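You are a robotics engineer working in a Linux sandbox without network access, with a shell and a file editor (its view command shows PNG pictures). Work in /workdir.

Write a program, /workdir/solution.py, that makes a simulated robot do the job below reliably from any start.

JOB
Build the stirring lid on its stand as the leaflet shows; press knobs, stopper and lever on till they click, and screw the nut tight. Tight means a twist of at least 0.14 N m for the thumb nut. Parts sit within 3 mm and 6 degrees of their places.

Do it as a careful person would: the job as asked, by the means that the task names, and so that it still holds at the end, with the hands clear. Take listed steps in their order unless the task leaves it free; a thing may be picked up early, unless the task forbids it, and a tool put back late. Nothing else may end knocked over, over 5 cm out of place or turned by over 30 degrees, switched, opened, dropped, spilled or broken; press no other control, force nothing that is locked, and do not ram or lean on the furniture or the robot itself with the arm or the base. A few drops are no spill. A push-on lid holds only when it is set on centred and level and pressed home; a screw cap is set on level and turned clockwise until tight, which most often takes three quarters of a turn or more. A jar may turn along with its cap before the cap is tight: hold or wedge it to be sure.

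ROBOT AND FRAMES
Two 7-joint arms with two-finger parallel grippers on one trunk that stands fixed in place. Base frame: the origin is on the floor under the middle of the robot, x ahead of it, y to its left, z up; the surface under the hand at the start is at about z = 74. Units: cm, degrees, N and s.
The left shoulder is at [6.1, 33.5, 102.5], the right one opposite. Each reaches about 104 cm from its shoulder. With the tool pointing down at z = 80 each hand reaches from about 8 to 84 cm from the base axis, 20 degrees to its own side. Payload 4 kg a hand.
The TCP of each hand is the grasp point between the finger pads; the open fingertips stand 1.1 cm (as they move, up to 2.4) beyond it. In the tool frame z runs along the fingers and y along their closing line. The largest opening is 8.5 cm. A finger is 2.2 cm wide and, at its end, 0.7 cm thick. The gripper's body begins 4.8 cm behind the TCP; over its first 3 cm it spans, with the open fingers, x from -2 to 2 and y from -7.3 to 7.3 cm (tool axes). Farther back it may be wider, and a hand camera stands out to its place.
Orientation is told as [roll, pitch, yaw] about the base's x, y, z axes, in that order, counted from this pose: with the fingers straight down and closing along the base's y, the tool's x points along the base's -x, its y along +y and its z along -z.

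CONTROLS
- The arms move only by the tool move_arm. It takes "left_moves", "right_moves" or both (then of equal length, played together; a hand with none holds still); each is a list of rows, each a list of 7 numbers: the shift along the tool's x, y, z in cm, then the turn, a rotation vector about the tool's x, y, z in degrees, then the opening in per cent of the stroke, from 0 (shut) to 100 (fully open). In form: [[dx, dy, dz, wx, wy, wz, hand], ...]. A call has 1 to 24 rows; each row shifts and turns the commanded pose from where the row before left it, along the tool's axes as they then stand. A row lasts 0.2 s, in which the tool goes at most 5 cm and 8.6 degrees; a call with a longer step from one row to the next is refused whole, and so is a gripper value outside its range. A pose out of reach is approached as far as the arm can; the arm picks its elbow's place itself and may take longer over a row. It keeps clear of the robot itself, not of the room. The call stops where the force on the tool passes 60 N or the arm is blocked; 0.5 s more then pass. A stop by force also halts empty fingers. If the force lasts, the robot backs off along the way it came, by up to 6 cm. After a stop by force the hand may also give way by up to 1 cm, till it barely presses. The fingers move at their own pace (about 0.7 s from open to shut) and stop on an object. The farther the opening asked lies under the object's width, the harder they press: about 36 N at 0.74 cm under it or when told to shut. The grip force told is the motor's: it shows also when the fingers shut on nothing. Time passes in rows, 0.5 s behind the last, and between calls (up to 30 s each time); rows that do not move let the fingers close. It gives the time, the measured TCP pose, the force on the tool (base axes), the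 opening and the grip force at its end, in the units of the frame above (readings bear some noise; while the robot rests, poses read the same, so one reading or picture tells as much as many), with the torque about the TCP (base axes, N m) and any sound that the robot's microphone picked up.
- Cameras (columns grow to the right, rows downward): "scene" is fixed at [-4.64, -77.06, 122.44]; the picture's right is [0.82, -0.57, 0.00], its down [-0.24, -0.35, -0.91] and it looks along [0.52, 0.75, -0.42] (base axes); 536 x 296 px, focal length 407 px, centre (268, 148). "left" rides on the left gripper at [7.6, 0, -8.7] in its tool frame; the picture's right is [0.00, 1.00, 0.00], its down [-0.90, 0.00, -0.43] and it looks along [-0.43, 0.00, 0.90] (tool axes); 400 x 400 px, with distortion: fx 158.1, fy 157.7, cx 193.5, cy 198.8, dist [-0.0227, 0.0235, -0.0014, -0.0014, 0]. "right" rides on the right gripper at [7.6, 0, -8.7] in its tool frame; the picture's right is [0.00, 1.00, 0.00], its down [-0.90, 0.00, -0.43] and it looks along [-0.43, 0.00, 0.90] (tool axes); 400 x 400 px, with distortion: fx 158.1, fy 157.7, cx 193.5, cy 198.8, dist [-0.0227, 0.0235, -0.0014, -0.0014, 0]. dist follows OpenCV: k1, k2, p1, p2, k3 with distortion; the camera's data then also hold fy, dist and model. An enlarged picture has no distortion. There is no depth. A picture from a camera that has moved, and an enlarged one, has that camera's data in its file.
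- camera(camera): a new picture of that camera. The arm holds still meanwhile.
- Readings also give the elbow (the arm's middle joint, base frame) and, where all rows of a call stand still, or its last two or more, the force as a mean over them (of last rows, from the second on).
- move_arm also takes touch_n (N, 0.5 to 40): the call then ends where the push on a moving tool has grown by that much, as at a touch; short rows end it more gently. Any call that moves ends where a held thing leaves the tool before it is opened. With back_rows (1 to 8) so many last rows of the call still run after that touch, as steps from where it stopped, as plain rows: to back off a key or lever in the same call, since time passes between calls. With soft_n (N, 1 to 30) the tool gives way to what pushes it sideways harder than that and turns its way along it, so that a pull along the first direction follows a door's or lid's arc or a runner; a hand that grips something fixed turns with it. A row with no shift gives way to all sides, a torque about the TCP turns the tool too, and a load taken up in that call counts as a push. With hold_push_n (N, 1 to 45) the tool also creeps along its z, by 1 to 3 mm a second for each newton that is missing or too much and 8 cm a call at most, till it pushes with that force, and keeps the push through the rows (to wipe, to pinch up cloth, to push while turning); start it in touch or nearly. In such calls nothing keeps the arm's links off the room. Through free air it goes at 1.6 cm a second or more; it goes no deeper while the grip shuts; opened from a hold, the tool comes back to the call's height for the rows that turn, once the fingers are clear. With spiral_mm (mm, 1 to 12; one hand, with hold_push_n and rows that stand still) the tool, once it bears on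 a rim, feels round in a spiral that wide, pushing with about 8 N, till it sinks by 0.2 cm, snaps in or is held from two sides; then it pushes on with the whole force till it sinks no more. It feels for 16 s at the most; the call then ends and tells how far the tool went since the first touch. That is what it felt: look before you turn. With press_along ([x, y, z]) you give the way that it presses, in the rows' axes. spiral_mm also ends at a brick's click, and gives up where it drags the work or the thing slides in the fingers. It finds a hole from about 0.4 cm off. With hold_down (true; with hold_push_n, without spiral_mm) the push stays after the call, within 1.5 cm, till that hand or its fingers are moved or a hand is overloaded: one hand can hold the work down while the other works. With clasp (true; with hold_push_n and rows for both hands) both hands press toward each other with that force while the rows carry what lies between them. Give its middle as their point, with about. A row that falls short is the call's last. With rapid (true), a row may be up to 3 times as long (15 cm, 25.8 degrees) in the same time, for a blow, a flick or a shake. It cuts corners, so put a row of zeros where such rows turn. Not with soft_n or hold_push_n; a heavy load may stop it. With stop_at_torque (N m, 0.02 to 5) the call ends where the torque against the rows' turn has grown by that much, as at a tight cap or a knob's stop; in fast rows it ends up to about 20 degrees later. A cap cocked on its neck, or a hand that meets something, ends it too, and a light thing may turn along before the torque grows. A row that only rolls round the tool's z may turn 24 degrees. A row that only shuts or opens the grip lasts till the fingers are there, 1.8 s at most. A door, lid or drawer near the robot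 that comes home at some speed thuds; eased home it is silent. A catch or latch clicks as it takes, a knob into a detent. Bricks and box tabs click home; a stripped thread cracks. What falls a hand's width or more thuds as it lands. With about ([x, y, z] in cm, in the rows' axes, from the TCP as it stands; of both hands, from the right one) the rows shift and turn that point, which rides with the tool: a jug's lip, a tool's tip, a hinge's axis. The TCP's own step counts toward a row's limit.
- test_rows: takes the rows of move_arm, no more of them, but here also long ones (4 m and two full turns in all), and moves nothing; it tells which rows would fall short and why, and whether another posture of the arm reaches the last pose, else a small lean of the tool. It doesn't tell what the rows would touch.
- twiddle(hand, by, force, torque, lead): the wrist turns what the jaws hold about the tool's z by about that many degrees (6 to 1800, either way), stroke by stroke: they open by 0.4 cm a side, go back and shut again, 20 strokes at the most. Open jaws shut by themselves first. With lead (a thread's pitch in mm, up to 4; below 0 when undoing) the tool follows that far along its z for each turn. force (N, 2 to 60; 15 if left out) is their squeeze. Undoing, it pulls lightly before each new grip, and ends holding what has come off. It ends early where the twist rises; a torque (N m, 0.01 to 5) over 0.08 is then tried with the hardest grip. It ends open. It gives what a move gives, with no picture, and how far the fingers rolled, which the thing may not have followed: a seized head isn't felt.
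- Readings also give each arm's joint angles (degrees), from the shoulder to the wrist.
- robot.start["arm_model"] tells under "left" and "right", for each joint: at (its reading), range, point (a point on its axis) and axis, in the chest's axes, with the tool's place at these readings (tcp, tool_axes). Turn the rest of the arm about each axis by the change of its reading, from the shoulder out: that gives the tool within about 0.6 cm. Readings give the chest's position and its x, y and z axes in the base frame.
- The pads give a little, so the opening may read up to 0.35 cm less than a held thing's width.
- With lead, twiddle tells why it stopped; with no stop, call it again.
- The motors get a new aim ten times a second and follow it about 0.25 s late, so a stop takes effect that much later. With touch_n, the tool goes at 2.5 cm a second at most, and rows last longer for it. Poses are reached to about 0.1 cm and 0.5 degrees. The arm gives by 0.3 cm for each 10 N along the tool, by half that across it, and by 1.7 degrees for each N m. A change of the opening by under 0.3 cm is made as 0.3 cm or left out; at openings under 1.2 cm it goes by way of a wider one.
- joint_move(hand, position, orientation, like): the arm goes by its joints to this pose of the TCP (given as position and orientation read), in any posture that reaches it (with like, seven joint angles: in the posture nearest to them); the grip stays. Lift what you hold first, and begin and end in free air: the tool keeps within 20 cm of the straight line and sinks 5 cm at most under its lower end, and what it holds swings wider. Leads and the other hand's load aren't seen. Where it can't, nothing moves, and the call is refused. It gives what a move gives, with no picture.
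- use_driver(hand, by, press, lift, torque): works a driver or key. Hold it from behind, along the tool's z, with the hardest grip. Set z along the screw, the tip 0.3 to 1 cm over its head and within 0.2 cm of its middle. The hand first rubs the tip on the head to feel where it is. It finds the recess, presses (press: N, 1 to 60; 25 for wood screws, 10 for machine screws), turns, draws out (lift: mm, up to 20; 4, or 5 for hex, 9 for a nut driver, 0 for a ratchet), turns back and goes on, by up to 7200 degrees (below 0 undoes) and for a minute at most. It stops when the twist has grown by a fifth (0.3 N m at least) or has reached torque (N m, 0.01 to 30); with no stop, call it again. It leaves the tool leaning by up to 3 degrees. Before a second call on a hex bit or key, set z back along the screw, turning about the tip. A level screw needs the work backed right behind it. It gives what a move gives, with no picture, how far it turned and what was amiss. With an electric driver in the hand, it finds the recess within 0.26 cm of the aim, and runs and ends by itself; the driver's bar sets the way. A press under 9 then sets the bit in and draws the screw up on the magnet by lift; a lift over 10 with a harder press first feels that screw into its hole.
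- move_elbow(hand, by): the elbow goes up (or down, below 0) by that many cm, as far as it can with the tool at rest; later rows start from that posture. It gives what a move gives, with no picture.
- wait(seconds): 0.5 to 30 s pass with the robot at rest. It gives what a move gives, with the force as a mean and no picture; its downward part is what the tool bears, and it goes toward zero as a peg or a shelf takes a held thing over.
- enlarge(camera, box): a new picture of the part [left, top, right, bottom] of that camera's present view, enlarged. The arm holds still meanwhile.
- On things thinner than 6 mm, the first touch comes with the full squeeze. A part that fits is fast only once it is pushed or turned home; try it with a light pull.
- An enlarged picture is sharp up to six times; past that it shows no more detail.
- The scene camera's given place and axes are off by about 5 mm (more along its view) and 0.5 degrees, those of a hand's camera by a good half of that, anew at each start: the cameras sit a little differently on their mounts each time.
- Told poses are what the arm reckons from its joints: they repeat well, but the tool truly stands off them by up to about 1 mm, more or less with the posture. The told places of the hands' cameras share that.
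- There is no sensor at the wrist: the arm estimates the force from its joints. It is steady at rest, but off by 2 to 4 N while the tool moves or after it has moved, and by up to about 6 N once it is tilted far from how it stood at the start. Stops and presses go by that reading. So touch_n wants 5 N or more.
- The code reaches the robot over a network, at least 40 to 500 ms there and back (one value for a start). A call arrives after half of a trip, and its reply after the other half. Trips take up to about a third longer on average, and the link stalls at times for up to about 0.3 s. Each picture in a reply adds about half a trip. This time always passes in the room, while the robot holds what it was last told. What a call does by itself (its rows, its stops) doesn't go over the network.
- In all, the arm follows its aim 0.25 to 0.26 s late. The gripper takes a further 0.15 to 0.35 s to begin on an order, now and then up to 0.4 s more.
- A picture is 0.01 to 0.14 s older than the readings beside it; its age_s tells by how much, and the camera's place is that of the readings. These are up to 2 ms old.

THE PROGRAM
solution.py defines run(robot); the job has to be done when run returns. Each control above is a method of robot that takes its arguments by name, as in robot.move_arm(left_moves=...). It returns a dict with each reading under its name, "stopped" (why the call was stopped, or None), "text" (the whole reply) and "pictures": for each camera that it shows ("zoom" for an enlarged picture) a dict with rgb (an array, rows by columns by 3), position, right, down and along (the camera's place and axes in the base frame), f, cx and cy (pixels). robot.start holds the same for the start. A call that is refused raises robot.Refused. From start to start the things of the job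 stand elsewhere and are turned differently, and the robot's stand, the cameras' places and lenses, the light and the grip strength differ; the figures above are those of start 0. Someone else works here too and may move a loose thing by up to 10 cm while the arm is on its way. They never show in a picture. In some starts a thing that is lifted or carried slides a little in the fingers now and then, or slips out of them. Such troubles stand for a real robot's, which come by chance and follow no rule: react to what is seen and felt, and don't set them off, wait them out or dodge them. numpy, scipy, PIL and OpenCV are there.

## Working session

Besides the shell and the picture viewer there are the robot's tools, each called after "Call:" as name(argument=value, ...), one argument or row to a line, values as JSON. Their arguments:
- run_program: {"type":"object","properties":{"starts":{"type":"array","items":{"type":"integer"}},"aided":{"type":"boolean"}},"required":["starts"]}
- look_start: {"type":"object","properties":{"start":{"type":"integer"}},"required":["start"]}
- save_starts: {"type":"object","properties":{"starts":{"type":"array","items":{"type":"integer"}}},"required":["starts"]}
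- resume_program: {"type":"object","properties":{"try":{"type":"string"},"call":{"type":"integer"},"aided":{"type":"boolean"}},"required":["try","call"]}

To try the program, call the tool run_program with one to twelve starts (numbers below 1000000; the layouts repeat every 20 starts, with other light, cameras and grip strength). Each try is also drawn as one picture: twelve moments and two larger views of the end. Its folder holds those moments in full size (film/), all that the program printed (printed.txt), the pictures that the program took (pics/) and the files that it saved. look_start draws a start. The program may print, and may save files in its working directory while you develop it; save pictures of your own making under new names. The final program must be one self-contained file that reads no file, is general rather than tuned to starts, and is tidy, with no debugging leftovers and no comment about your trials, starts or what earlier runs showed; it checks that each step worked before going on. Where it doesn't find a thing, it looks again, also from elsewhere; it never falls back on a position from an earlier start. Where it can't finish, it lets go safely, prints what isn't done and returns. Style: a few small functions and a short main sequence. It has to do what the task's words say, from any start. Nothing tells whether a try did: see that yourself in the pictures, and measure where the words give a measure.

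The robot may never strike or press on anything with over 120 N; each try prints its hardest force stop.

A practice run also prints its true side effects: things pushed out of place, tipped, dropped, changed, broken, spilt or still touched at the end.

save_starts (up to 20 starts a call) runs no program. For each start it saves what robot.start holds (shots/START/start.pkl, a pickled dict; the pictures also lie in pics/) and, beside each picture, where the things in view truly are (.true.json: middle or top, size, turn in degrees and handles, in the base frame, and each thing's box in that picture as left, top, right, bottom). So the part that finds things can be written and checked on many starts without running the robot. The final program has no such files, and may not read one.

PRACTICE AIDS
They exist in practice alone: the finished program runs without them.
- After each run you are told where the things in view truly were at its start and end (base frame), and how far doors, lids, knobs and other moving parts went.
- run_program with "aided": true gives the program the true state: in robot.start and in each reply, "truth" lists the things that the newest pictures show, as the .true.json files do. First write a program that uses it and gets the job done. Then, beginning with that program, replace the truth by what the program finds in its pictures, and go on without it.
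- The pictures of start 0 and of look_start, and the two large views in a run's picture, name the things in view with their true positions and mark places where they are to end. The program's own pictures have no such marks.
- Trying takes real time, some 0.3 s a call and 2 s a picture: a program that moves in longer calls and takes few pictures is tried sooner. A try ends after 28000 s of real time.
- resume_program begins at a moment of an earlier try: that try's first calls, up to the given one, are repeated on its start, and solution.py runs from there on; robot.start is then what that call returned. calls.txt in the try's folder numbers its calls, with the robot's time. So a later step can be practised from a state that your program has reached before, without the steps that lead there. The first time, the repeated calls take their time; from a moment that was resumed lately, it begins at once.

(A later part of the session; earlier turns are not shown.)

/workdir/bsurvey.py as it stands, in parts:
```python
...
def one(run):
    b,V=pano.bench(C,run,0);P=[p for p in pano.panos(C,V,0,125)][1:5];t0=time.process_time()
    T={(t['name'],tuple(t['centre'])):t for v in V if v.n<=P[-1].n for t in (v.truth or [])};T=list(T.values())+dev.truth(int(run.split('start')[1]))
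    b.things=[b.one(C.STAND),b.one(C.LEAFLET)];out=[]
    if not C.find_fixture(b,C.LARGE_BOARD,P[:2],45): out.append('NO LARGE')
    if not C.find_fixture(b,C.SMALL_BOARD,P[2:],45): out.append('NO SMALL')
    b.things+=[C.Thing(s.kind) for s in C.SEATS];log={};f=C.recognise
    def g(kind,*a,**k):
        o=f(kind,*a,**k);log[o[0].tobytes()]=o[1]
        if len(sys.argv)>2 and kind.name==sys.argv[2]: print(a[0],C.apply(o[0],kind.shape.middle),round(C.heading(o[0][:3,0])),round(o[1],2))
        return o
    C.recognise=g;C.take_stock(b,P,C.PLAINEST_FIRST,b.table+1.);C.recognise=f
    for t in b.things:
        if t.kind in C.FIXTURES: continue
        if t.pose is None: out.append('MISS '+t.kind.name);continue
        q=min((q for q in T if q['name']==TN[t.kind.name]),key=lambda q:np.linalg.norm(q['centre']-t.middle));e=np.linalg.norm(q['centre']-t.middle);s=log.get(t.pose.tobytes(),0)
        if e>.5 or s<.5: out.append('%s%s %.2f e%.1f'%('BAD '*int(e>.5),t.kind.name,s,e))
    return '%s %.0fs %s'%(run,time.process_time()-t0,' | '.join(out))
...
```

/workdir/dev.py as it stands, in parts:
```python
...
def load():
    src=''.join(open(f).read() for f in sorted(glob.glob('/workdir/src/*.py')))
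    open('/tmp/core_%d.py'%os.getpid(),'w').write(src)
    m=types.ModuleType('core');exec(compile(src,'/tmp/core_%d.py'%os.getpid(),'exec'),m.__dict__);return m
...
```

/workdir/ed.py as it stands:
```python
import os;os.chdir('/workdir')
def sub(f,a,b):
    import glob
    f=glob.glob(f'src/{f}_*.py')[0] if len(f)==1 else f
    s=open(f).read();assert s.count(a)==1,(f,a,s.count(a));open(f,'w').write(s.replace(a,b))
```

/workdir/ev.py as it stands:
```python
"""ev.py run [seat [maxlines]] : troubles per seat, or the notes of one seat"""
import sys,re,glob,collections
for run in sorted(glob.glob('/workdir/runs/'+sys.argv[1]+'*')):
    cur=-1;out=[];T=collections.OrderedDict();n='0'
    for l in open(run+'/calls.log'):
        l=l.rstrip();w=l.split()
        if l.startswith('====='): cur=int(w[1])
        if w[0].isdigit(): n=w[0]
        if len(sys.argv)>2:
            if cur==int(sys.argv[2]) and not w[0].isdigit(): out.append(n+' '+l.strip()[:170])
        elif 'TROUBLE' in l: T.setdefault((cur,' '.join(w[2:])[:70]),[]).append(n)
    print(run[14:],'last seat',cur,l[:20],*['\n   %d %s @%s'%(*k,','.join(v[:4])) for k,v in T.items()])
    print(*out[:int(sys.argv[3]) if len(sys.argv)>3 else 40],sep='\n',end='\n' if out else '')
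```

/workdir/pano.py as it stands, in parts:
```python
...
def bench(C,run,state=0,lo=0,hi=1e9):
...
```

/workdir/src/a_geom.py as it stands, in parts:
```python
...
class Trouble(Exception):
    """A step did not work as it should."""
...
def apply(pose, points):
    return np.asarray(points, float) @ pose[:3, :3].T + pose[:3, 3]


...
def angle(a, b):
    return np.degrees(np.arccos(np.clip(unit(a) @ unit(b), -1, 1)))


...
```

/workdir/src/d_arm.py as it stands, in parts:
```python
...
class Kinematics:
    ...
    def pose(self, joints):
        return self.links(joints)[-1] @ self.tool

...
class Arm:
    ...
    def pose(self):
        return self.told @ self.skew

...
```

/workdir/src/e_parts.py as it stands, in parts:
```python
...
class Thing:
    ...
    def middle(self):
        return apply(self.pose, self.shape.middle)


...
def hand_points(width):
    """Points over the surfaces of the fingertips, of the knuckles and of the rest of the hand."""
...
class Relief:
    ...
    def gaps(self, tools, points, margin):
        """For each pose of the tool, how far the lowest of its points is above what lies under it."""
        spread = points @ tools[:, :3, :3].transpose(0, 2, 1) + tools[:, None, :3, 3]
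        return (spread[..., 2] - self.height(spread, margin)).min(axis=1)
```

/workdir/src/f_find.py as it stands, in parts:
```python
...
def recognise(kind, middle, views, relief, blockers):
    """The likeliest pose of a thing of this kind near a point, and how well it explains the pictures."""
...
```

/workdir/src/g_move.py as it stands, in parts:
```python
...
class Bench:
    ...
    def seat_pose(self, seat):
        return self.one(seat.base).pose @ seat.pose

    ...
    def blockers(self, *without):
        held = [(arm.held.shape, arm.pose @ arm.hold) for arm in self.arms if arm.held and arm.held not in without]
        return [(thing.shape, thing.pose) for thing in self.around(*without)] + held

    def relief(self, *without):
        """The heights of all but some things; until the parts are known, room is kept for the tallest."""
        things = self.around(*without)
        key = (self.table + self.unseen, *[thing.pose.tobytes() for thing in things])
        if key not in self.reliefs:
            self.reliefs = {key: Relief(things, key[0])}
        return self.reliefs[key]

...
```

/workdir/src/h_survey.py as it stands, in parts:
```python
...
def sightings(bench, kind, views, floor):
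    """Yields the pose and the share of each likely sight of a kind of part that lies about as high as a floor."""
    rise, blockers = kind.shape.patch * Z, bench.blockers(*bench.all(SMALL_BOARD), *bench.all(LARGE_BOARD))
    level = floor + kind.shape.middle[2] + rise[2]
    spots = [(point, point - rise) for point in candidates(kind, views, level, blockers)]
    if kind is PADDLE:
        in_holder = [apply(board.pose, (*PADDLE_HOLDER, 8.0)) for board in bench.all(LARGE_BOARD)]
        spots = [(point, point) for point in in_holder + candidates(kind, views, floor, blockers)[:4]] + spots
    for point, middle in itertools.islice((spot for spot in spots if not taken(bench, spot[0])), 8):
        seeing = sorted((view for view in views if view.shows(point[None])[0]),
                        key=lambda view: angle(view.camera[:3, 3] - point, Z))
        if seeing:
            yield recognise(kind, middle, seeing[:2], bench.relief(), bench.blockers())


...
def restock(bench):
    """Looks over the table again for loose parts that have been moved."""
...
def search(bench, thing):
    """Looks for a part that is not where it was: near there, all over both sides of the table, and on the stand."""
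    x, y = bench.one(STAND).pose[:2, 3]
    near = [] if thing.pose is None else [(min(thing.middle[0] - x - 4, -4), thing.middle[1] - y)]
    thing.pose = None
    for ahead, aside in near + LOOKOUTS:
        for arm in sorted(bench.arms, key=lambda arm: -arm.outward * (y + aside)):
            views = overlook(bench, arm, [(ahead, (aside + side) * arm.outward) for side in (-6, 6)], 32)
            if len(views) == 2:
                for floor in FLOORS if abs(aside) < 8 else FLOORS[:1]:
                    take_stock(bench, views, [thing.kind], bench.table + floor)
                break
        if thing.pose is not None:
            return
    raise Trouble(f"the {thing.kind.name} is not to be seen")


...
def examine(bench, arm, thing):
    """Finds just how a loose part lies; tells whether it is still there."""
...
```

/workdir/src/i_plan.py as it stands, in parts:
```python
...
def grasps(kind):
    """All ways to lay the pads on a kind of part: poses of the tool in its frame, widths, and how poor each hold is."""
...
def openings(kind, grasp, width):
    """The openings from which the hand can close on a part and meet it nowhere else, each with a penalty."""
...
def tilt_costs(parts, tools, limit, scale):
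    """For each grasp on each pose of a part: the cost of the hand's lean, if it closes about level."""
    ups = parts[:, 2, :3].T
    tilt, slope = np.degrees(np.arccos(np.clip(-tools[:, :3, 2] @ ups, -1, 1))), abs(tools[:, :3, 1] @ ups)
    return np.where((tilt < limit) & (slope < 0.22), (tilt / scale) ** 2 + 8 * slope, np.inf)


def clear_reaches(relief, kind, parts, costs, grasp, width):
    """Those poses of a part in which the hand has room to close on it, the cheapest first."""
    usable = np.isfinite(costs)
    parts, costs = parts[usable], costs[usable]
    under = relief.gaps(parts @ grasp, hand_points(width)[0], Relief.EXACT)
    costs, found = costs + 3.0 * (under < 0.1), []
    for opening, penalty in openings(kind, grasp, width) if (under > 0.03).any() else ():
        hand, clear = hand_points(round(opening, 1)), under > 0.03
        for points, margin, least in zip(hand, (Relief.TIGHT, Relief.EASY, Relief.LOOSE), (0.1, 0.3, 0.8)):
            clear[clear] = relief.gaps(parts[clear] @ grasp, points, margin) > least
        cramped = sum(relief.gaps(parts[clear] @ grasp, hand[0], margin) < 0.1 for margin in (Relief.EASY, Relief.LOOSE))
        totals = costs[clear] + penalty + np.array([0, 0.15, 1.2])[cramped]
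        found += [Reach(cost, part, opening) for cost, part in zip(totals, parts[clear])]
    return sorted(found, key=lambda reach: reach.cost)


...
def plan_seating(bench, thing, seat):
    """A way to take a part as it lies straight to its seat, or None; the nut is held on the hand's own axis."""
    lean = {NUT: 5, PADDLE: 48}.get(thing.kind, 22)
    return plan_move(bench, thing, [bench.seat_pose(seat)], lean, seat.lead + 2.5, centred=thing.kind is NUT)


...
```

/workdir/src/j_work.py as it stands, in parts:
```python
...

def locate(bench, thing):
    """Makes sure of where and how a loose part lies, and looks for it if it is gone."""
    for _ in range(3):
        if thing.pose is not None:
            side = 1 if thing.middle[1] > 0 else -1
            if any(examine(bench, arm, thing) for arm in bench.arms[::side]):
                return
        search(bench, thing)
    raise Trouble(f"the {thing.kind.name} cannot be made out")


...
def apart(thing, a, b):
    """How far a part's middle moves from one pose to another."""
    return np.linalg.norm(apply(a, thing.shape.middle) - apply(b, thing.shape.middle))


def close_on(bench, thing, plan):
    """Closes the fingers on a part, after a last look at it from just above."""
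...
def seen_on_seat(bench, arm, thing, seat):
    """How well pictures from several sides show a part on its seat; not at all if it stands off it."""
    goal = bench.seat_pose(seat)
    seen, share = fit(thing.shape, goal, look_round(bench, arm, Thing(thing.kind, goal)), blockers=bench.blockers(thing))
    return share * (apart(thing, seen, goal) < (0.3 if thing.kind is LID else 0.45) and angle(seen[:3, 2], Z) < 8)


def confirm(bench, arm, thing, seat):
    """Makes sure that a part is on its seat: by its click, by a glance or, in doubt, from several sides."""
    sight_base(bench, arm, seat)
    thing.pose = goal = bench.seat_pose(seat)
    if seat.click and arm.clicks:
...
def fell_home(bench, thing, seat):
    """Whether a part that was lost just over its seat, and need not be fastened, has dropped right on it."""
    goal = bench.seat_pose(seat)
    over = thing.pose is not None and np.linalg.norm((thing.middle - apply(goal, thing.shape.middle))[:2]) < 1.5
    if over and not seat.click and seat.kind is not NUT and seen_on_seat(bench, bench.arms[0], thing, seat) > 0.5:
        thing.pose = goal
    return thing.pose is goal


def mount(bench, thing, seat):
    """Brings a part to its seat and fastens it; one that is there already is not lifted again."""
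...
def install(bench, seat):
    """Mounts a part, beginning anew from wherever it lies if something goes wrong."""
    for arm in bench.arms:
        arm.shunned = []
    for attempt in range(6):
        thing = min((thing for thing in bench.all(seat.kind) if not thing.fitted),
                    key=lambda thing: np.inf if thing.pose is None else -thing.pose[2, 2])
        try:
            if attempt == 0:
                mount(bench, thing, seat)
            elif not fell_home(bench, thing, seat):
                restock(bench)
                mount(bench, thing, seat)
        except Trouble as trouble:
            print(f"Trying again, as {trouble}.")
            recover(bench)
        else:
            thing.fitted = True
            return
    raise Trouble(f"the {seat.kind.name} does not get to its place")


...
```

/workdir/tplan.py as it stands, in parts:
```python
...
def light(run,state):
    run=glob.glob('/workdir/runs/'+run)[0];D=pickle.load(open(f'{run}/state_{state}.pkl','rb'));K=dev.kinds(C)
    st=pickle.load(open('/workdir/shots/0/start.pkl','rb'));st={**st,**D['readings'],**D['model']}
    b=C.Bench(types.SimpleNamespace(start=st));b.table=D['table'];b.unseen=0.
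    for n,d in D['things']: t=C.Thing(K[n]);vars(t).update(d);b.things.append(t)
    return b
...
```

```bash
cd /workdir && sed -i 's/b,V=pano.bench(C,run,0);/b,V=pano.bench(C,run,0,0,125);/' bsurvey.py && timeout 570 python bsurvey.py '022*,024*'
```

```text
022_start14 21s 
022_start16 21s 
022_start18 16s 
022_start3 13s 
022_start5 16s 
022_start6 16s 
024_start20 17s 
024_start21 14s 
024_start22 17s 
024_start23 13s 
```

Call:
run_program(
  starts=[24,25,26,27],
  aided=true,
)

```text
start 24: the program ran to its end; ended at 6382 s after 3649 calls; force stops 0; side effects: none; picture: runs/025_start24/film.png
truly, at the start (base frame, cm): stirring paddle middle [51.4, 21.2, 81.9], turned -86.0 degrees; pouring lid middle [37.8, 30.1, 76.6], turned -5.0 degrees; spout shutter middle [47.9, -19.2, 76.4], turned 31.0 degrees; short spring middle [45.1, -24.2, 75.8], turned -45.0 degrees; link frame middle [50.6, 31.9, 76.3], turned -86.0 degrees; shaft seal middle [34.0, -33.5, 74.4], turned 14.0 degrees; long spring middle [39.6, -16.0, 76.1], turned 162.0 degrees; thrust washer middle [47.4, -12.7, 76.1], turned -90.0 degrees; drive bar middle [52.4, -15.0, 75.7], turned -90.0 degrees; clamp knob middle [40.8, -11.1, 75.9], turned 22.0 degrees; clamp knob middle [36.5, -19.3, 75.9], turned -82.0 degrees; clamp knob middle [48.7, -23.9, 75.9], turned 90.0 degrees; clamp knob middle [36.4, -21.8, 75.9], turned 168.0 degrees; vent stopper middle [58.7, -30.5, 74.6], turned 41.0 degrees; thumb lever middle [52.4, -26.0, 76.7], turned -90.0 degrees; thumb nut middle [28.4, -24.8, 74.8], turned 80.0 degrees
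truly, at the end (base frame, cm): stirring paddle middle [47.9, 4.0, 81.7], turned -89.0 degrees; pouring lid middle [47.9, 1.5, 82.9], turned -90.0 degrees; spout shutter middle [47.9, 8.2, 84.5], turned -90.0 degrees; short spring middle [47.9, -5.0, 84.0], turned -5.0 degrees; link frame middle [48.0, 3.9, 85.4], turned -90.0 degrees; shaft seal middle [34.7, 0.1, 74.4], turned -143.0 degrees; long spring middle [47.9, 4.1, 84.5], turned 135.0 degrees; thrust washer middle [47.9, 4.1, 85.6], turned -36.0 degrees; drive bar middle [47.9, 4.1, 86.3], turned -91.0 degrees; clamp knob middle [51.7, 7.1, 83.8], turned -114.0 degrees; clamp knob middle [44.1, 1.1, 83.8], turned -27.0 degrees; clamp knob middle [51.7, 1.1, 83.8], turned 38.0 degrees; clamp knob middle [44.1, 7.1, 83.8], turned 40.0 degrees; vent stopper middle [51.5, 4.1, 83.9], turned 12.0 degrees; thumb lever middle [47.8, -3.0, 84.3], turned -92.0 degrees; thumb nut middle [47.9, 4.1, 88.5], turned -80.0 degrees
FAILED 10 the seal does not get to its place
FAILED 11 the long spring does not get to its place
FAILED 13 the washer does not get to its place

start 25: the program ran to its end; ended at 1871 s after 1256 calls; force stops 0; side effects: none; picture: runs/025_start25/film.png
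truly, at the start (base frame, cm): stirring paddle middle [46.2, 28.8, 81.9], turned -89.0 degrees; pouring lid middle [30.5, 32.2, 76.6], turned 96.0 degrees; spout shutter middle [40.0, -13.5, 76.4], turned -94.0 degrees; short spring middle [36.9, -18.1, 75.8], turned -90.0 degrees; link frame middle [46.0, 39.6, 76.3], turned -89.0 degrees; shaft seal middle [26.9, -4.4, 74.4], turned 52.0 degrees; long spring middle [47.6, -15.4, 76.1], turned 69.0 degrees; thrust washer middle [42.4, -7.7, 76.1], turned -90.0 degrees; drive bar middle [47.4, -10.0, 75.7], turned -90.0 degrees; clamp knob middle [30.3, -11.2, 75.9], turned 103.0 degrees; clamp knob middle [33.5, -11.6, 75.9], turned -89.0 degrees; clamp knob middle [32.9, -19.6, 75.9], turned -72.0 degrees; clamp knob middle [38.4, -4.9, 75.9], turned 48.0 degrees; vent stopper middle [37.5, -26.0, 75.8], turned 36.0 degrees; thumb lever middle [47.4, -21.0, 76.7], turned -90.0 degrees; thumb nut middle [31.8, -24.8, 76.0], turned 107.0 degrees
truly, at the end (base frame, cm): stirring paddle middle [42.9, 8.7, 81.8], turned -91.0 degrees; pouring lid middle [42.7, 5.9, 87.3], turned -94.0 degrees; spout shutter middle [40.0, -13.5, 76.4], turned -94.0 degrees; short spring middle [36.9, -18.1, 75.8], turned -90.0 degrees; link frame middle [46.0, 39.6, 76.3], turned -89.0 degrees; shaft seal middle [26.9, -4.4, 74.4], turned 52.0 degrees; long spring middle [47.6, -15.4, 76.1], turned 69.0 degrees; thrust washer middle [42.4, -7.7, 76.1], turned -90.0 degrees; drive bar middle [47.4, -10.0, 75.7], turned -90.0 degrees; clamp knob middle [30.3, -11.2, 75.9], turned 103.0 degrees; clamp knob middle [33.5, -11.6, 75.9], turned -89.0 degrees; clamp knob middle [32.9, -19.6, 75.9], turned -72.0 degrees; clamp knob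 middle [38.4, -4.9, 75.9], turned 48.0 degrees; vent stopper middle [37.5, -26.0, 75.8], turned 36.0 degrees; thumb lever middle [47.4, -21.0, 76.7], turned -90.0 degrees; thumb nut middle [31.8, -24.8, 76.0], turned 107.0 degrees
FAILED 1 the lid does not get to its place
trouble the lid does not get to its place

start 26: the program ran to its end; ended at 4517 s after 3263 calls; force stops 0; side effects: none; picture: runs/025_start26/film.png
truly, at the start (base frame, cm): stirring paddle middle [50.7, 23.7, 81.9], turned -92.0 degrees; pouring lid middle [38.0, 30.6, 76.6], turned 77.0 degrees; spout shutter middle [47.6, -21.2, 76.4], turned -143.0 degrees; short spring middle [48.0, -16.4, 75.8], turned 55.0 degrees; link frame middle [51.0, 34.5, 76.3], turned -92.0 degrees; shaft seal middle [53.2, -32.5, 74.4], turned 171.0 degrees; long spring middle [43.2, -26.2, 76.1], turned 118.0 degrees; thrust washer middle [47.4, -12.7, 76.1], turned -90.0 degrees; drive bar middle [52.4, -15.0, 75.7], turned -90.0 degrees; clamp knob middle [33.9, -13.1, 75.9], turned -51.0 degrees; clamp knob middle [36.4, -17.9, 76.2], turned -90.0 degrees; clamp knob middle [40.5, -17.8, 75.9], turned -36.0 degrees; clamp knob middle [36.4, -28.3, 76.2], turned -90.0 degrees; vent stopper middle [36.8, -33.1, 74.6], turned 8.0 degrees; thumb lever middle [52.4, -26.0, 76.7], turned -90.0 degrees; thumb nut middle [31.7, -18.7, 75.4], turned 83.0 degrees
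truly, at the end (base frame, cm): stirring paddle middle [47.9, 4.0, 81.8], turned -89.0 degrees; pouring lid middle [47.8, 1.3, 82.9], turned -89.0 degrees; spout shutter middle [47.8, 8.1, 84.6], turned -90.0 degrees; short spring middle [47.9, -5.3, 84.0], turned 83.0 degrees; link frame middle [47.8, 3.7, 85.4], turned -89.0 degrees; shaft seal middle [47.8, 3.9, 84.0], turned 27.0 degrees; long spring middle [47.9, 3.9, 85.3], turned 163.0 degrees; thrust washer middle [47.7, -10.2, 75.4], turned 68.0 degrees; drive bar middle [47.8, 3.9, 86.7], turned -88.0 degrees; clamp knob middle [44.0, 6.9, 83.8], turned -161.0 degrees; clamp knob middle [51.6, 1.0, 83.8], turned 179.0 degrees; clamp knob middle [44.0, 0.9, 83.8], turned -114.0 degrees; clamp knob middle [51.6, 7.0, 83.8], turned -84.0 degrees; vent stopper middle [51.4, 4.0, 83.9], turned -33.0 degrees; thumb lever middle [47.8, -3.1, 84.3], turned -90.0 degrees; thumb nut middle [47.8, 3.9, 88.5], turned 49.0 degrees
FAILED 11 the long spring does not get to its place
FAILED 13 the washer does not get to its place

start 27: the program ran to its end; ended at 5072 s after 3037 calls; force stops 0; side effects: none; picture: runs/025_start27/film.png
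truly, at the start (base frame, cm): stirring paddle middle [49.4, 23.7, 81.9], turned -96.0 degrees; pouring lid middle [35.2, 26.2, 76.6], turned 100.0 degrees; spout shutter middle [45.8, -18.8, 76.4], turned -169.0 degrees; short spring middle [44.0, -23.9, 75.8], turned -177.0 degrees; link frame middle [50.5, 34.5, 76.3], turned -96.0 degrees; shaft seal middle [39.4, -11.5, 75.6], turned -4.0 degrees; long spring middle [40.0, -21.7, 76.1], turned 99.0 degrees; thrust washer middle [47.4, -12.7, 76.1], turned -90.0 degrees; drive bar middle [52.4, -15.0, 75.7], turned -90.0 degrees; clamp knob middle [53.3, -32.7, 74.7], turned -55.0 degrees; clamp knob middle [47.1, -23.8, 75.9], turned 8.0 degrees; clamp knob middle [37.1, -26.1, 75.9], turned -28.0 degrees; clamp knob middle [42.8, -12.6, 75.9], turned -7.0 degrees; vent stopper middle [47.4, -28.3, 76.3], turned -90.0 degrees; thumb lever middle [52.4, -26.0, 76.7], turned -90.0 degrees; thumb nut middle [30.7, -26.5, 75.2], turned -89.0 degrees
truly, at the end (base frame, cm): stirring paddle middle [47.9, 4.0, 81.8], turned -89.0 degrees; pouring lid middle [47.8, 1.4, 82.9], turned -89.0 degrees; spout shutter middle [47.8, 8.1, 84.5], turned 90.0 degrees; short spring middle [47.9, -5.2, 84.0], turned -128.0 degrees; link frame middle [47.9, 3.7, 85.4], turned -89.0 degrees; shaft seal middle [47.8, 4.0, 84.0], turned -48.0 degrees; long spring middle [47.8, 4.0, 85.3], turned 164.0 degrees; thrust washer middle [47.8, 4.0, 86.4], turned -69.0 degrees; drive bar middle [47.8, 4.0, 87.1], turned -91.0 degrees; clamp knob middle [43.9, 7.0, 83.8], turned 151.0 degrees; clamp knob middle [44.0, 1.0, 83.8], turned 174.0 degrees; clamp knob middle [51.6, 1.1, 83.8], turned 140.0 degrees; clamp knob middle [51.5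, 7.1, 83.8], turned 98.0 degrees; vent stopper middle [51.4, 4.0, 84.1], turned -36.0 degrees; thumb lever middle [47.9, -3.1, 84.3], turned -89.0 degrees; thumb nut middle [47.8, 4.0, 88.5], turned 118.0 degrees
FAILED 6 the stopper does not get to its place
```

```bash
cd /workdir; python ev.py 025 | grep -v "dropped for"; f(){ python ev.py $1 $2 900 | cut -c1-165 | grep -vE "recognise [a-z ]+ -?0\.[012]" | head -$3; }; f 025_start25 1 45; f 025_start24 10 40
```

```text
025_start24 last seat 15 cpu 796 
   2 the knob is not where it was @441 
   10 the seal slipped in the fingers @1451 
   10 the seal lies where it cannot be taken @1505 
   10 the seal slipped out of the fingers @1559,1613 
   10 the seal does not go down on its seat @1708 
   10 the seal does not get to its place @1713 
   11 the long spring is not seen on its seat @1818 
   11 the long spring is not to be seen @2073,2275,2478,2680 
   11 the long spring does not get to its place @2680 
   13 the washer is not seen on its seat @3042 
   13 the fingers met something beside the washer @3267,3323,3435 
   13 the washer is not where it was @3377 
   13 the washer does not get to its place @3435 
025_start25 last seat 1 cpu 241 
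   1 the lid is not to be seen @464,662,860,1058 
   1 the lid does not get to its place @1256
025_start26 last seat 15 cpu 742 
   11 the long spring is not to be seen @1410,2287,2489,2691 
   11 the long spring cannot be made out @1862 
   11 the long spring does not get to its place @2691 
   13 the washer lies where it cannot be taken @2849,2894,2940,2985 
   13 the washer does not get to its place @3030 
025_start27 last seat 15 cpu 810 
   6 the stopper cannot be made out @1162,1459,1684,1908 
   6 the stopper does not get to its place @2178 
025_start25 last seat 1 cpu 241
179 ===== 1 lid
193 recognise lid 0.81 [30.48 32.33 76.54] t0.0 y96.4 ERR [-0.02  0.13 -0.06] true t0 y96
193 plan_move r 2.2 w2.2 pick(0.4 tilt 15 yaw 66 o3.4) place(1.8 tilt 15 yaw -120 o3.4) end tilt 0
200 refit lid 0.66 [30.57 32.28 76.54] t0.0 y96.2 moved [ 0.09 -0.06  0.  ] ERR [ 0.07  0.08 -0.06] true t0 y96
202 lower 0.23
206 seen_in_hand lid [30.55 32.2  79.87] t0.4 y94.8 moved [0.09 0.04 0.16] ERR [ 0.05 -0.    0.07] true t0 y95
209 DROP lid travel [43.06  6.42 97.45]
210 SLIDE lid tool [ 1.88 -0.2   9.9 ] world [ -0.45  -0.5  -10.06] tilt 15 true t15 y-94 w3.12
211 TROUBLE travel it was dropped for the test
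223 fit lid 0.21 [42.99  6.24 83.  ] t3.3 y-89.7 moved [ 0.   -0.19  0.06] ERR [ 0.29  0.34 -4.3 ] true t15 y-94
464 TROUBLE search the lid is not to be seen
662 TROUBLE search the lid is not to be seen
860 TROUBLE search the lid is not to be seen
1058 TROUBLE search the lid is not to be seen
1256 TROUBLE search the lid is not to be seen
1256 TROUBLE FAILED the lid does not get to its place
1256 cpu 241
025_start24 last seat 15 cpu 796
1289 ===== 10 seal
1303 recognise seal 0.99 [ 34.02 -33.53  74.39] t0.0 y2.6 ERR [ 0.02 -0.03 -0.01] true t180 y14
1303 plan_move r 1.8 w1.9 pick(0.7 tilt 0 yaw -87 o3.1) place(0.3 tilt 0 yaw -30 o3.1) end tilt 180
1307 refit seal 0.97 [ 34.   -33.53  74.39] t180.0 y-81.5 moved [-0.01  0.   -0.  ] ERR [ 0.   -0.03 -0.01] true t180 y14
1309 lower 0.01
1312 seen_in_hand seal [ 34.11 -33.65  77.87] t179.8 y-87.4 moved [ 0.07 -0.11  0.08] ERR [ 0.11  0.05 -0.03] true t177 y24
1315 DROP seal travel [47.86  4.04 91.45]
1316 SLIDE seal tool [ 0.01 -0.15  3.09] world [-0.09 -0.09 -3.09] tilt -25 true t152 y90 w2.55
1317 TROUBLE travel it was dropped for the test
1329 fit seal 0.00 [47.83  4.04 83.97] t0.0 y-90.1 moved [0. 0. 0.] ERR [ 0.03  0.14 -4.43] true t152 y90
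1405 recognise seal 0.61 [47.78  3.99 88.32] t44.4 y169.6 ERR [-0.02  0.09 -0.08] true t152 y90
1412 recognise seal 0.52 [47.78  3.99 88.37] t18.3 y-14.6 ERR [-0.02  0.09 -0.03] true t152 y90
1412 plan_move l 1.2 w1.9 pick(0.3 tilt 18 yaw 40 o3.1) place(0.2 tilt 0 yaw 45 o3.1) end tilt 180
1415 refit seal 0.72 [47.77  3.94 88.37] t161.7 y64.9 moved [-0.   -0.05 -0.  ] ERR [-0.03  0.04 -0.03] true t152 y90
1417 lower 0.02
1420 seen_in_hand seal [47.77  3.99 91.9 ] t161.3 y40.3 moved [0. 0. 0.] ERR [-0.03 -0.01  0.  ] true t151 y89
1421 SLIDE seal tool [-0.04 -0.03 -0.01] world [0.05 0.01 0.01] tilt -37 true t132 y98 w1.98
1422 fit lid 0.82 [47.78  1.47 82.87] t0.0 y-89.8 moved [-0.05  0.07  0.  ] ERR [-0.02  0.07 -0.03] true t0 y-90
1423 seen_in_hand seal [47.82  3.98 91.29] t179.7 y44.7 moved [0. 0. 0.] ERR [-0.08 -0.02 -0.01] true t132 y98
1425 fit lid 0.83 [47.77  1.46 82.87] t0.0 y-89.8 moved [-0.01 -0.    0.  ] ERR [-0.03  0.06 -0.03] true t0 y-90
1426 seen_in_hand seal [47.72  4.12 89.45] t179.8 y45.3 moved [0. 0. 0.] ERR [-0.08  0.02 -0.05] true t133 y98
1428 lower 1.32
1430 lower 0.30
1431 lower 4.41
1432 SLIDE seal tool [ 0.03 -0.   -0.03] world [-0.02 -0.03  0.03] tilt 4 true t136 y96 w1.94
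1433 fit lid 0.83 [47.85  1.55 82.87] t0.0 y-90.6 moved [0.08 0.09 0.  ] ERR [-0.05  0.05 -0.03] true t0 y-91
1434 seen_in_hand seal [47.84  4.1  90.36] t179.8 y45.2 moved [0. 0. 0.] ERR [-0.06  0.    0.06] true t136 y96
1436 fit lid 0.80 [47.83  1.56 82.87] t0.0 y-90.6 moved [-0.02  0.   -0.  ] ERR [-0.07  0.06 -0.03] true t0 y-91
1437 seen_in_hand seal [47.71  4.06 89.47] t179.9 y44.4 moved [0. 0. 0.] ERR [-0.09  0.06 -0.03] true t136 y95
1439 lower 0.33
1441 lower 0.30
1442 lower 4.44
1444 fit lid 0.80 [47.96  1.49 82.87] t0.0 y-90.0 moved [ 0.14 -0.07  0.  ] ERR [-0.04  0.09 -0.03] true t0 y-90
1445 seen_in_hand seal [48.08  3.86 90.31] t179.1 y44.2 moved [0. 0. 0.] ERR [-0.02 -0.04  0.01] true t135 y96
1447 fit lid 0.80 [47.96  1.49 82.87] t0.0 y-90.0 moved [-0.01 -0.    0.  ] ERR [-0.04  0.09 -0.03] true t0 y-90
1448 seen_in_hand seal [48.11  4.29 89.49] t179.9 y45.0 moved [0. 0. 0.] ERR [-0.09 -0.01 -0.01] true t135 y96
1450 lower 1.34
1451 TROUBLE insert the seal slipped in the fingers
1461 fit seal 0.05 [48.38  4.82 83.26] t15.7 y-91.0 moved [ 0.43  0.68 -0.71] ERR [-1.52  0.32 -0.34] true t27 y-174
```

```bash
cd /workdir && f(){ python ev.py $1 $2 900 | cut -c1-165 | grep -vE "recognise [a-z ]+ -?0\.[012]" | sed -n "$3"; }; f 025_start24 10 41,75p; f 025_start26 13 2,16p; f 025_start26 11 2,22p;  f 025_start27 6 2,30p
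```

```text
1505 recognise seal 0.58 [49.91  4.51 83.17] t0.0 y28.1 ERR [ 0.01  0.01 -0.43] true t27 y-174
1505 TROUBLE plan_rough the seal lies where it cannot be taken
1551 recognise seal 0.69 [49.79  4.54 83.53] t32.0 y156.6 ERR [-0.11  0.04 -0.07] true t27 y-174
1551 plan_move l 3.0 w2.1 pick(1.2 tilt 0 yaw -0 o3.3) place(0.0 tilt 0 yaw 30 o3.3) end tilt 0
1555 refit seal 1.00 [49.81  4.53 83.53] t32.0 y149.3 moved [ 0.02 -0.   -0.  ] ERR [-0.09  0.03 -0.07] true t27 y-174
1557 lower -0.04
1559 TROUBLE check_hold the seal slipped out of the fingers
1604 recognise seal 0.70 [49.79  4.5  83.51] t31.2 y139.3 ERR [-0.11  0.1  -0.09] true t27 y-175
1604 plan_move l 3.0 w2.1 pick(1.2 tilt 0 yaw -0 o3.3) place(0.0 tilt 0 yaw 30 o3.3) end tilt 0
1609 refit seal 1.00 [49.82  4.51 83.51] t31.2 y136.2 moved [0.02 0.01 0.  ] ERR [-0.08  0.11 -0.09] true t27 y-175
1611 lower -0.06
1613 TROUBLE check_hold the seal slipped out of the fingers
1658 recognise seal 0.52 [49.79  4.53 83.51] t10.7 y4.0 ERR [-0.11  0.03 -0.09] true t27 y-175
1658 plan_move l 6.0 w1.9 pick(2.9 tilt 25 yaw -5 o2.5) place(1.5 tilt 15 yaw 45 o3.1) end tilt 180
1662 refit seal 0.81 [49.83  4.53 83.51] t169.3 y-17.9 moved [ 0.04 -0.    0.  ] ERR [-0.07  0.03 -0.09] true t27 y-175
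1664 lower -0.00
1667 seen_in_hand seal [49.79  4.48 86.98] t169.5 y-6.9 moved [0. 0. 0.] ERR [-0.01  0.08 -0.02] true t25 y-175
1671 fit lid 0.73 [47.8   1.43 82.87] t0.0 y-89.1 moved [-0.15 -0.06  0.  ] ERR [-0.1   0.03 -0.03] true t0 y-89
1672 seen_in_hand seal [47.96  4.14 91.35] t179.7 y45.0 moved [0. 0. 0.] ERR [-0.04  0.04 -0.05] true t35 y-118
1674 fit lid 0.72 [47.81  1.42 82.87] t0.0 y-89.1 moved [ 0.01 -0.01  0.  ] ERR [-0.09  0.02 -0.03] true t0 y-89
1675 seen_in_hand seal [47.72  4.01 89.5 ] t179.8 y46.0 moved [0. 0. 0.] ERR [ 0.02  0.01 -0.1 ] true t35 y-117
1677 SLIDE seal tool [ 0.13 -0.01 -0.08] world [-0.07 -0.08  0.11] tilt -22 true t13 y-116 w1.82
1677 lower 0.09
1678 lower 3.73
1680 fit lid 0.71 [47.84  1.38 82.87] t0.0 y-89.0 moved [ 0.03 -0.04  0.  ] ERR [-0.06  0.08 -0.03] true t0 y-89
1681 seen_in_hand seal [47.85  4.07 90.46] t179.7 y45.7 moved [0. 0. 0.] ERR [ 0.05  0.17 -0.14] true t12 y-116
1683 fit lid 0.70 [47.84  1.38 82.87] t0.0 y-89.0 moved [ 0. -0.  0.] ERR [-0.06  0.08 -0.03] true t0 y-89
1684 seen_in_hand seal [47.61  3.93 89.5 ] t179.7 y45.7 moved [0. 0. 0.] ERR [ 0.01  0.13 -0.1 ] true t12 y-116
1686 SLIDE seal tool [-0.08  0.02 -0.05] world [0.05 0.08 0.03] tilt 17 true t30 y-111 w1.75
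1686 lower 0.31
1687 SLIDE seal tool [ 0.06  0.04 -0.33] world [-0.01  0.05  0.33] tilt 12 true t42 y-105 w1.75
1687 lower 4.13
1689 fit lid 0.73 [47.88  1.4  82.87] t0.0 y-89.1 moved [0.04 0.02 0.  ] ERR [-0.02  0.1  -0.03] true t0 y-89
1690 seen_in_hand seal [47.68  3.97 90.47] t179.6 y46.3 moved [0.07 0.11 0.05] ERR [ 0.08  0.17 -0.43] true t42 y-105
1692 fit lid 0.70 [47.87  1.36 82.87] t0.0 y-89.2 moved [-0.01 -0.04  0.  ] ERR [-0.03  0.06 -0.03] true t0 y-89
2777 ===== 13 washer
2789 recognise washer 1.00 [ 47.43 -12.67  76.06] t0.0 y-0.8 ERR [ 0.03  0.03 -0.04] true t0 y-90
2789 plan_move l 2.3 w2.1 pick(0.4 tilt 15 yaw 29 o3.3) place(1.3 tilt 15 yaw 90 o3.3) end tilt 180
2796 refit washer 0.99 [ 47.38 -12.65  76.06] t180.0 y37.2 moved [-0.05  0.02 -0.  ] ERR [-0.02  0.05 -0.04] true t0 y-90
2798 lower -0.04
2801 seen_in_hand washer [ 47.35 -12.61  79.62] t179.7 y29.5 moved [0. 0. 0.] ERR [-0.05 -0.01 -0.08] true t1 y-83
2802 DROP washer travel [ 47.31 -12.62  87.57]
2803 SLIDE washer tool [ 1.72  2.07 12.19] world [  0.25   2.48 -12.23] tilt 179 true t180 y68 w2.97
2804 TROUBLE travel it was dropped for the test
2841 recognise washer 0.99 [ 47.6  -10.22  75.36] t0.0 y5.4 ERR [-0.1  -0.02 -0.04] true t180 y68
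2849 recognise washer 0.97 [ 47.68 -10.2   75.36] t0.0 y0.3 ERR [-0.02 -0.   -0.04] true t180 y68
2849 TROUBLE plan_rough the washer lies where it cannot be taken
2894 recognise washer 0.94 [ 47.67 -10.2   75.36] t0.0 y3.3 ERR [-0.03  0.   -0.04] true t180 y68
2894 TROUBLE plan_rough the washer lies where it cannot be taken
2940 recognise washer 0.93 [ 47.67 -10.19  75.36] t0.0 y2.4 ERR [-0.03  0.01 -0.04] true t180 y68
1134 ===== 11 long spring
1140 recognise long spring 0.85 [ 43.24 -26.14  76.06] t0.0 y1.0 ERR [ 0.04  0.06 -0.04] true t0 y118
1140 plan_move r 0.3 w1.4 pick(0.1 tilt 0 yaw -44 o2.6) place(0.2 tilt 0 yaw -0 o2.6) end tilt 180
1144 refit long spring 0.89 [ 43.29 -26.22  76.06] t180.0 y-24.7 moved [ 0.05 -0.08  0.  ] ERR [ 0.09 -0.02 -0.04] true t0 y118
1146 lower -0.00
1149 seen_in_hand long spring [ 43.35 -26.21  79.52] t179.6 y-44.2 moved [0. 0. 0.] ERR [ 0.05 -0.01  0.02] true t0 y118
1152 DROP long spring travel [47.95  4.12 91.83]
1153 SLIDE long spring tool [-0.06  0.04  6.63] world [ 0.09  0.02 -6.63] tilt -0 true t0 y161 w2.39
1154 TROUBLE travel it was dropped for the test
1166 fit long spring 0.47 [48.04  4.23 85.34] t3.7 y-92.5 moved [0.07 0.06 0.1 ] ERR [0.04 0.13 0.04] true t0 y161
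1410 TROUBLE search the long spring is not to be seen
1524 recognise long spring 0.39 [ 47.68 -28.64  75.26] t45.0 y117.4 ERR [ -0.32 -32.74 -10.04] true t0 y161
1689 recognise long spring 0.37 [56.25  9.27 78.95] t58.2 y-145.9 ERR [ 8.25  5.17 -6.35] true t0 y161
1862 recognise long spring 0.34 [56.07  9.32 79.16] t50.1 y138.4 ERR [ 8.07  5.22 -6.14] true t0 y161
1862 TROUBLE locate the long spring cannot be made out
2078 recognise long spring 0.36 [56.24  9.28 78.94] t58.5 y-128.7 ERR [ 8.24  5.18 -6.36] true t0 y161
2287 TROUBLE search the long spring is not to be seen
2489 TROUBLE search the long spring is not to be seen
2691 TROUBLE search the long spring is not to be seen
2691 TROUBLE FAILED the long spring does not get to its place
2691 STATE 12 call 2691 cpu 516
811 ===== 6 stopper
823 recognise stopper 0.58 [ 47.47 -28.26  76.27] t0.3 y-2.7 ERR [ 0.07  0.04 -0.03] true t0 y-90
823 plan_move r 1.4 w1.3 pick(0.0 tilt 0 yaw 57 o2.5) place(1.3 tilt 0 yaw 136 o2.5) end tilt 0
826 refit stopper 0.75 [ 47.42 -28.28  76.27] t0.3 y-116.2 moved [-0.05 -0.02 -0.  ] ERR [ 0.02  0.02 -0.03] true t0 y-90
828 lower -0.09
831 seen_in_hand stopper [ 47.45 -28.35  79.86] t0.3 y-122.5 moved [0. 0. 0.] ERR [ 0.05 -0.05  0.06] true t0 y-90
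832 DROP stopper travel [51.59  3.86 88.63]
833 SLIDE stopper tool [-0.09 -0.04  4.57] world [-0.03  0.08 -4.57] tilt 0 true t0 y-36 w2.25
834 TROUBLE travel it was dropped for the test
874 recognise stopper 0.33 [62.72 19.2  74.62] t90.0 y51.2 ERR [11.22 15.3  -9.48] true t0 y-36
947 recognise stopper 0.61 [ 60.77 -15.09  71.71] t50.0 y125.1 ERR [  9.27 -18.99 -12.39] true t0 y-36
963 recognise stopper 0.32 [ 58.97 -20.18  74.38] t121.4 y-46.9 ERR [  7.47 -24.08  -9.72] true t0 y-36
980 recognise stopper 0.50 [62.15 15.13 74.96] t55.7 y-172.1 ERR [10.65 11.23 -9.14] true t0 y-36
1020 recognise stopper 0.35 [63.28 19.74 75.13] t90.0 y13.6 ERR [11.78 15.84 -8.97] true t0 y-36
1038 recognise stopper 0.61 [ 60.29 -14.8   72.54] t85.0 y-117.0 ERR [  8.79 -18.7  -11.56] true t0 y-36
1038 recognise stopper 0.30 [63.05 20.2  74.62] t26.1 y3.4 ERR [11.55 16.3  -9.48] true t0 y-36
1071 recognise stopper 0.46 [62.17 15.09 74.9 ] t57.0 y-171.7 ERR [10.67 11.19 -9.2 ] true t0 y-36
1071 recognise stopper 0.33 [61.15 16.55 76.47] t55.9 y84.8 ERR [ 9.65 12.65 -7.63] true t0 y-36
1111 recognise stopper 0.37 [63.25 19.74 75.15] t90.0 y12.1 ERR [11.75 15.84 -8.95] true t0 y-36
1129 recognise stopper 0.57 [ 60.44 -14.87  72.3 ] t86.0 y-118.2 ERR [  8.94 -18.77 -11.8 ] true t0 y-36
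1162 recognise stopper 0.50 [62.11 15.25 74.96] t57.3 y-174.7 ERR [10.61 11.35 -9.14] true t0 y-36
1162 recognise stopper 0.30 [ 52.33 -16.7   75.86] t134.7 y-87.7 ERR [  0.83 -20.6   -8.24] true t0 y-36
1162 TROUBLE locate the stopper cannot be made out
1257 recognise stopper 0.62 [ 60.52 -14.97  72.15] t47.9 y123.3 ERR [  9.02 -18.87 -11.95] true t0 y-36
1273 recognise stopper 0.30 [61.74 15.67 75.47] t108.9 y116.4 ERR [10.24 11.77 -8.63] true t0 y-36
1336 recognise stopper 0.59 [ 60.66 -14.86  71.97] t86.3 y-130.6 ERR [  9.16 -18.76 -12.13] true t0 y-36
1352 recognise stopper 0.31 [ 59.   -20.15  74.31] t120.4 y-49.6 ERR [  7.5  -24.05  -9.79] true t0 y-36
1368 recognise stopper 0.43 [62.26 15.15 74.79] t60.1 y-103.9 ERR [10.76 11.25 -9.31] true t0 y-36
1408 recognise stopper 0.49 [63.53 19.78 74.62] t90.0 y-10.1 ERR [12.03 15.88 -9.48] true t0 y-36
```

```bash
cd /workdir && cat > t14.py <<'EOF'
import tplan,numpy as np
C=tplan.C
b=tplan.light('025_start26',14);t=b.one(C.WASHER);t.fitted=False;print(t.middle,t.pose[2,2],b.table)
R=b.relief(t);tools,widths,costs=C.grasps(t.kind)
starts=t.pose@t.kind.symmetries
taking=C.tilt_costs(starts,tools,68,45)
n=0
for i in np.flatnonzero(np.isfinite(taking).any(1)):
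    u=np.isfinite(taking[i]);under=R.gaps(starts[u]@tools[i],C.hand_points(widths[i])[0],0)
    if (under>.03).any():
        n+=1;r=C.clear_reaches(R,t.kind,starts,taking[i],tools[i],widths[i])
        if n<12: print(i,tools[i][:3,3],C.angle(tools[i][:3,2],-C.Z),under.max(),(under>.03).sum(),list(C.openings(t.kind,tools[i],widths[i])),len(r))
print(n)
EOF
python t14.py
```

```text
[ 47.7 -10.2  75.4] 0.9999999999884931 73.95594831033944
66 [-0.8  0.  -2.1] 180.0 0.05998408815860046 7 [(np.float64(3.3), 0.0), (np.float64(2.7), 0.5)] 0
67 [-0.6  0.  -2.1] 180.0 0.05998432059836034 8 [(np.float64(3.3), 0.0), (np.float64(2.7), 0.5)] 0
68 [-0.4  0.  -2.1] 180.0 0.05998487800810892 9 [(np.float64(3.3), 0.0), (np.float64(2.7), 0.5)] 0
69 [-0.3  0.  -2.1] 180.0 0.05998413588824292 7 [(np.float64(3.3), 0.0), (np.float64(2.7), 0.5)] 0
70 [-0.1  0.  -2.1] 180.0 0.05998418361787117 8 [(np.float64(3.3), 0.0), (np.float64(2.7), 0.5)] 0
71 [ 0.   0.  -2.1] 180.0 0.059983522327712535 8 [(np.float64(3.3), 0.0), (np.float64(2.7), 0.5)] 0
72 [ 0.2  0.  -2.1] 180.0 0.05998418361787117 8 [(np.float64(3.3), 0.0), (np.float64(2.7), 0.5)] 0
73 [ 0.3  0.  -2.1] 180.0 0.05998413588824292 7 [(np.float64(3.3), 0.0), (np.float64(2.7), 0.5)] 0
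74 [ 0.5  0.  -2.1] 180.0 0.05998487800810892 9 [(np.float64(3.3), 0.0), (np.float64(2.7), 0.5)] 0
75 [ 0.6  0.  -2.1] 180.0 0.05998432059836034 8 [(np.float64(3.3), 0.0), (np.float64(2.7), 0.5)] 0
76 [ 0.8  0.  -2.1] 180.0 0.05998408815861467 7 [(np.float64(3.3), 0.0), (np.float64(2.7), 0.5)] 0
44
```

```bash
cd /workdir && cat > t15.py <<'EOF'
import dev,pano,numpy as np,sys,cv2,re,glob
C=dev.load();np.set_printoptions(precision=2,suppress=True)
for run in ['022_start14','022_start16','022_start18','022_start3','022_start5','022_start6']:
    st={int(m[1]):int(m[2]) for m in re.finditer(r'STATE (\d+) call (\d+)',open('runs/'+run+'/calls.log').read())};out=[]
    for i in (3,6,7,8,10,11,12,13,14):
        b,V=pano.bench(C,run,i,st[i-1],st[i+1]);seat=C.SEATS[i];t=next(t for t in b.all(seat.kind) if not t.fitted);g=b.seat_pose(seat);r=[]
        for lo,hi in ((st[i-1],st[i]),(st[i],st[i+1])):
            W=[v for v in V if lo<v.n<=hi and v.tag=='sight_base'][-1:]
            p,s=C.fit(t.shape,g,W,blockers=b.blockers(t));r.append('%.2f'%(s*(C.apart(t,p,g)<.45)*(C.angle(p[:3,2],C.Z)<8)))
        out.append('%d:%s'%(i,'/'.join(r)))
    print(run,*out)
EOF
python t15.py
```

```text
022_start14 3:0.00/0.00 6:0.24/0.04 7:0.00/0.00 8:0.00/0.00 10:0.00/0.85 11:0.01/0.17 12:0.00/0.81 13:0.07/0.83 14:0.00/0.92
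022_start16 3:0.00/0.00 6:0.16/0.06 7:0.00/0.00 8:0.00/0.00 10:0.00/0.86 11:0.01/0.00 12:0.00/0.75 13:0.00/0.00 14:0.00/0.71
022_start18 3:0.00/0.00 6:0.00/0.13 7:0.00/0.00 8:0.00/0.00 10:0.00/0.89 11:0.00/0.00 12:0.00/0.78 13:0.00/0.00 14:0.00/0.93
022_start3 3:0.00/0.00 6:0.17/0.11 7:0.00/0.63 8:0.00/0.00 10:0.00/0.90 11:0.00/0.26 12:0.00/0.83 13:0.03/0.91 14:0.00/0.91
022_start5 3:0.00/0.00 6:0.00/0.06 7:0.00/0.00 8:0.00/0.00 10:0.00/0.90 11:0.01/0.00 12:0.00/0.74 13:0.00/0.00 14:0.00/0.93
022_start6 3:0.00/0.76 6:0.18/0.04 7:0.00/0.66 8:0.00/0.00 10:0.00/0.85 11:0.00/0.00 12:0.00/0.80 13:0.00/0.88 14:0.00/0.93
```

```bash
cd /workdir && python - <<'EOF'
from ed import sub
sub('i',"(0.1, 0.3, 0.8)","(0.03, 0.3, 0.8)")
sub('h','''    """Looks for a part that is not where it was: near there, all over both sides of the table, and on the stand."""
    x, y = bench.one(STAND).pose[:2, 3]
    near = [] if thing.pose is None else [(min(thing.middle[0] - x - 4, -4), thing.middle[1] - y)]
    thing.pose = None
    for ahead, aside in near + LOOKOUTS:
''','''    """Looks for a part near where it was, all over the table and on the stand; yields whenever it seems found."""
    x, y = bench.one(STAND).pose[:2, 3]
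    near = [] if thing.pose is None else [(min(thing.middle[0] - x - 4, -4), thing.middle[1] - y)]
    for ahead, aside in near + LOOKOUTS:
        thing.pose = None
''')
sub('h','''        if thing.pose is not None:
            return
    raise Trouble(f"the {thing.kind.name} is not to be seen")
''','''        if thing.pose is not None:
            yield
    thing.pose = None
''')
sub('j','''    for _ in range(3):
        if thing.pose is not None:
            side = 1 if thing.middle[1] > 0 else -1
            if any(examine(bench, arm, thing) for arm in bench.arms[::side]):
                return
        search(bench, thing)
    raise Trouble(f"the {thing.kind.name} cannot be made out")
''','''    def made_out():
        return any(examine(bench, arm, thing) for arm in bench.arms[::1 if thing.middle[1] > 0 else -1])

    if (thing.pose is None or not made_out()) and not any(made_out() for _ in search(bench, thing)):
        raise Trouble(f"the {thing.kind.name} is not to be seen")
''')
sub('h','''            yield recognise(kind, middle, seeing[:2], bench.relief(), bench.blockers())
''','''            pose, share = recognise(kind, middle, seeing[:2], bench.relief(), bench.blockers())
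            yield pose, share * (apply(pose, kind.shape.corners)[:, 2].min() > bench.table - 1.0)
''')
sub('j','''    """Whether a part that was lost just over its seat, and need not be fastened, has dropped right on it."""
    goal = bench.seat_pose(seat)
    over = thing.pose is not None and np.linalg.norm((thing.middle - apply(goal, thing.shape.middle))[:2]) < 1.5
    if over and not seat.click and seat.kind is not NUT and seen_on_seat(bench, bench.arms[0], thing, seat) > 0.5:
''','''    """Whether a part that was lost just over its seat has dropped right on it."""
    goal = bench.seat_pose(seat)
    over = thing.pose is not None and np.linalg.norm((thing.middle - apply(goal, thing.shape.middle))[:2]) < 1.5
    if over and seat.kind is not NUT and seen_on_seat(bench, bench.arms[0], thing, seat) > 0.35:
''')
sub('j','''    locate(bench, thing)
    away = apart(thing, thing.pose, bench.seat_pose(seat))
    if away < 0.3 and not seat.click and seat.kind is not NUT:
        return
    plan = away < 0.65 and seat.kind is NUT and plan_seating(bench, thing, seat)
    if plan:
        close_on(bench, thing, plan)
''','''    goal = bench.seat_pose(seat)
    there = thing.pose is goal or apart(thing, thing.pose, goal) < (0.65 if seat.kind is NUT else 0.3)
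    if there and not seat.click and seat.kind is not NUT:
        return
    plan = there and plan_seating(bench, thing, seat)
    if plan:
        plan.arm.clicks = 0
        close_on(bench, thing, plan)
''')
sub('j',"there = thing.pose is goal or apart(","there = apart(")
sub('j','''    goal = bench.seat_pose(seat)
    there = apart(thing, thing.pose, goal) <''','''    there = apart(thing, thing.pose, bench.seat_pose(seat)) <''')
sub('j','''            if attempt == 0:
                mount(bench, thing, seat)
            elif not fell_home(bench, thing, seat):
                restock(bench)
                mount(bench, thing, seat)
''','''            if attempt == 0:
                locate(bench, thing)
            elif not fell_home(bench, thing, seat):
                restock(bench)
                locate(bench, thing)
            mount(bench, thing, seat)
''')
sub('j',"for attempt in range(6):","for attempt in range(8):")
EOF
python t14.py | tail -3; sed -n '/^def fell_home/,/^def build/p' src/j_work.py
```

```text
75 [ 0.6  0.  -2.1] 180.0 0.05998432059836034 8 [(np.float64(3.3), 0.0), (np.float64(2.7), 0.5)] 0
76 [ 0.8  0.  -2.1] 180.0 0.05998408815861467 7 [(np.float64(3.3), 0.0), (np.float64(2.7), 0.5)] 0
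44
def fell_home(bench, thing, seat):
    """Whether a part that was lost just over its seat has dropped right on it."""
    goal = bench.seat_pose(seat)
    over = thing.pose is not None and np.linalg.norm((thing.middle - apply(goal, thing.shape.middle))[:2]) < 1.5
    if over and seat.kind is not NUT and seen_on_seat(bench, bench.arms[0], thing, seat) > 0.35:
        thing.pose = goal
    return thing.pose is goal


def mount(bench, thing, seat):
    """Brings a part to its seat and fastens it; one that is there already is not lifted again."""
    there = apart(thing, thing.pose, bench.seat_pose(seat)) < (0.65 if seat.kind is NUT else 0.3)
    if there and not seat.click and seat.kind is not NUT:
        return
    plan = there and plan_seating(bench, thing, seat)
    if plan:
        plan.arm.clicks = 0
        close_on(bench, thing, plan)
    else:
        plan = fetch(bench, thing, seat)
        insert(bench, seat, plan)
    fasten(bench, seat, plan)
    confirm(bench, plan.arm, thing, seat)


def install(bench, seat):
    """Mounts a part, beginning anew from wherever it lies if something goes wrong."""
    for arm in bench.arms:
        arm.shunned = []
    for attempt in range(8):
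        thing = min((thing for thing in bench.all(seat.kind) if not thing.fitted),
                    key=lambda thing: np.inf if thing.pose is None else -thing.pose[2, 2])
        try:
            if attempt == 0:
                locate(bench, thing)
            elif not fell_home(bench, thing, seat):
                restock(bench)
                locate(bench, thing)
            mount(bench, thing, seat)
        except Trouble as trouble:
            print(f"Trying again, as {trouble}.")
            recover(bench)
        else:
            thing.fitted = True
            return
    raise Trouble(f"the {seat.kind.name} does not get to its place")


def build(bench):
```

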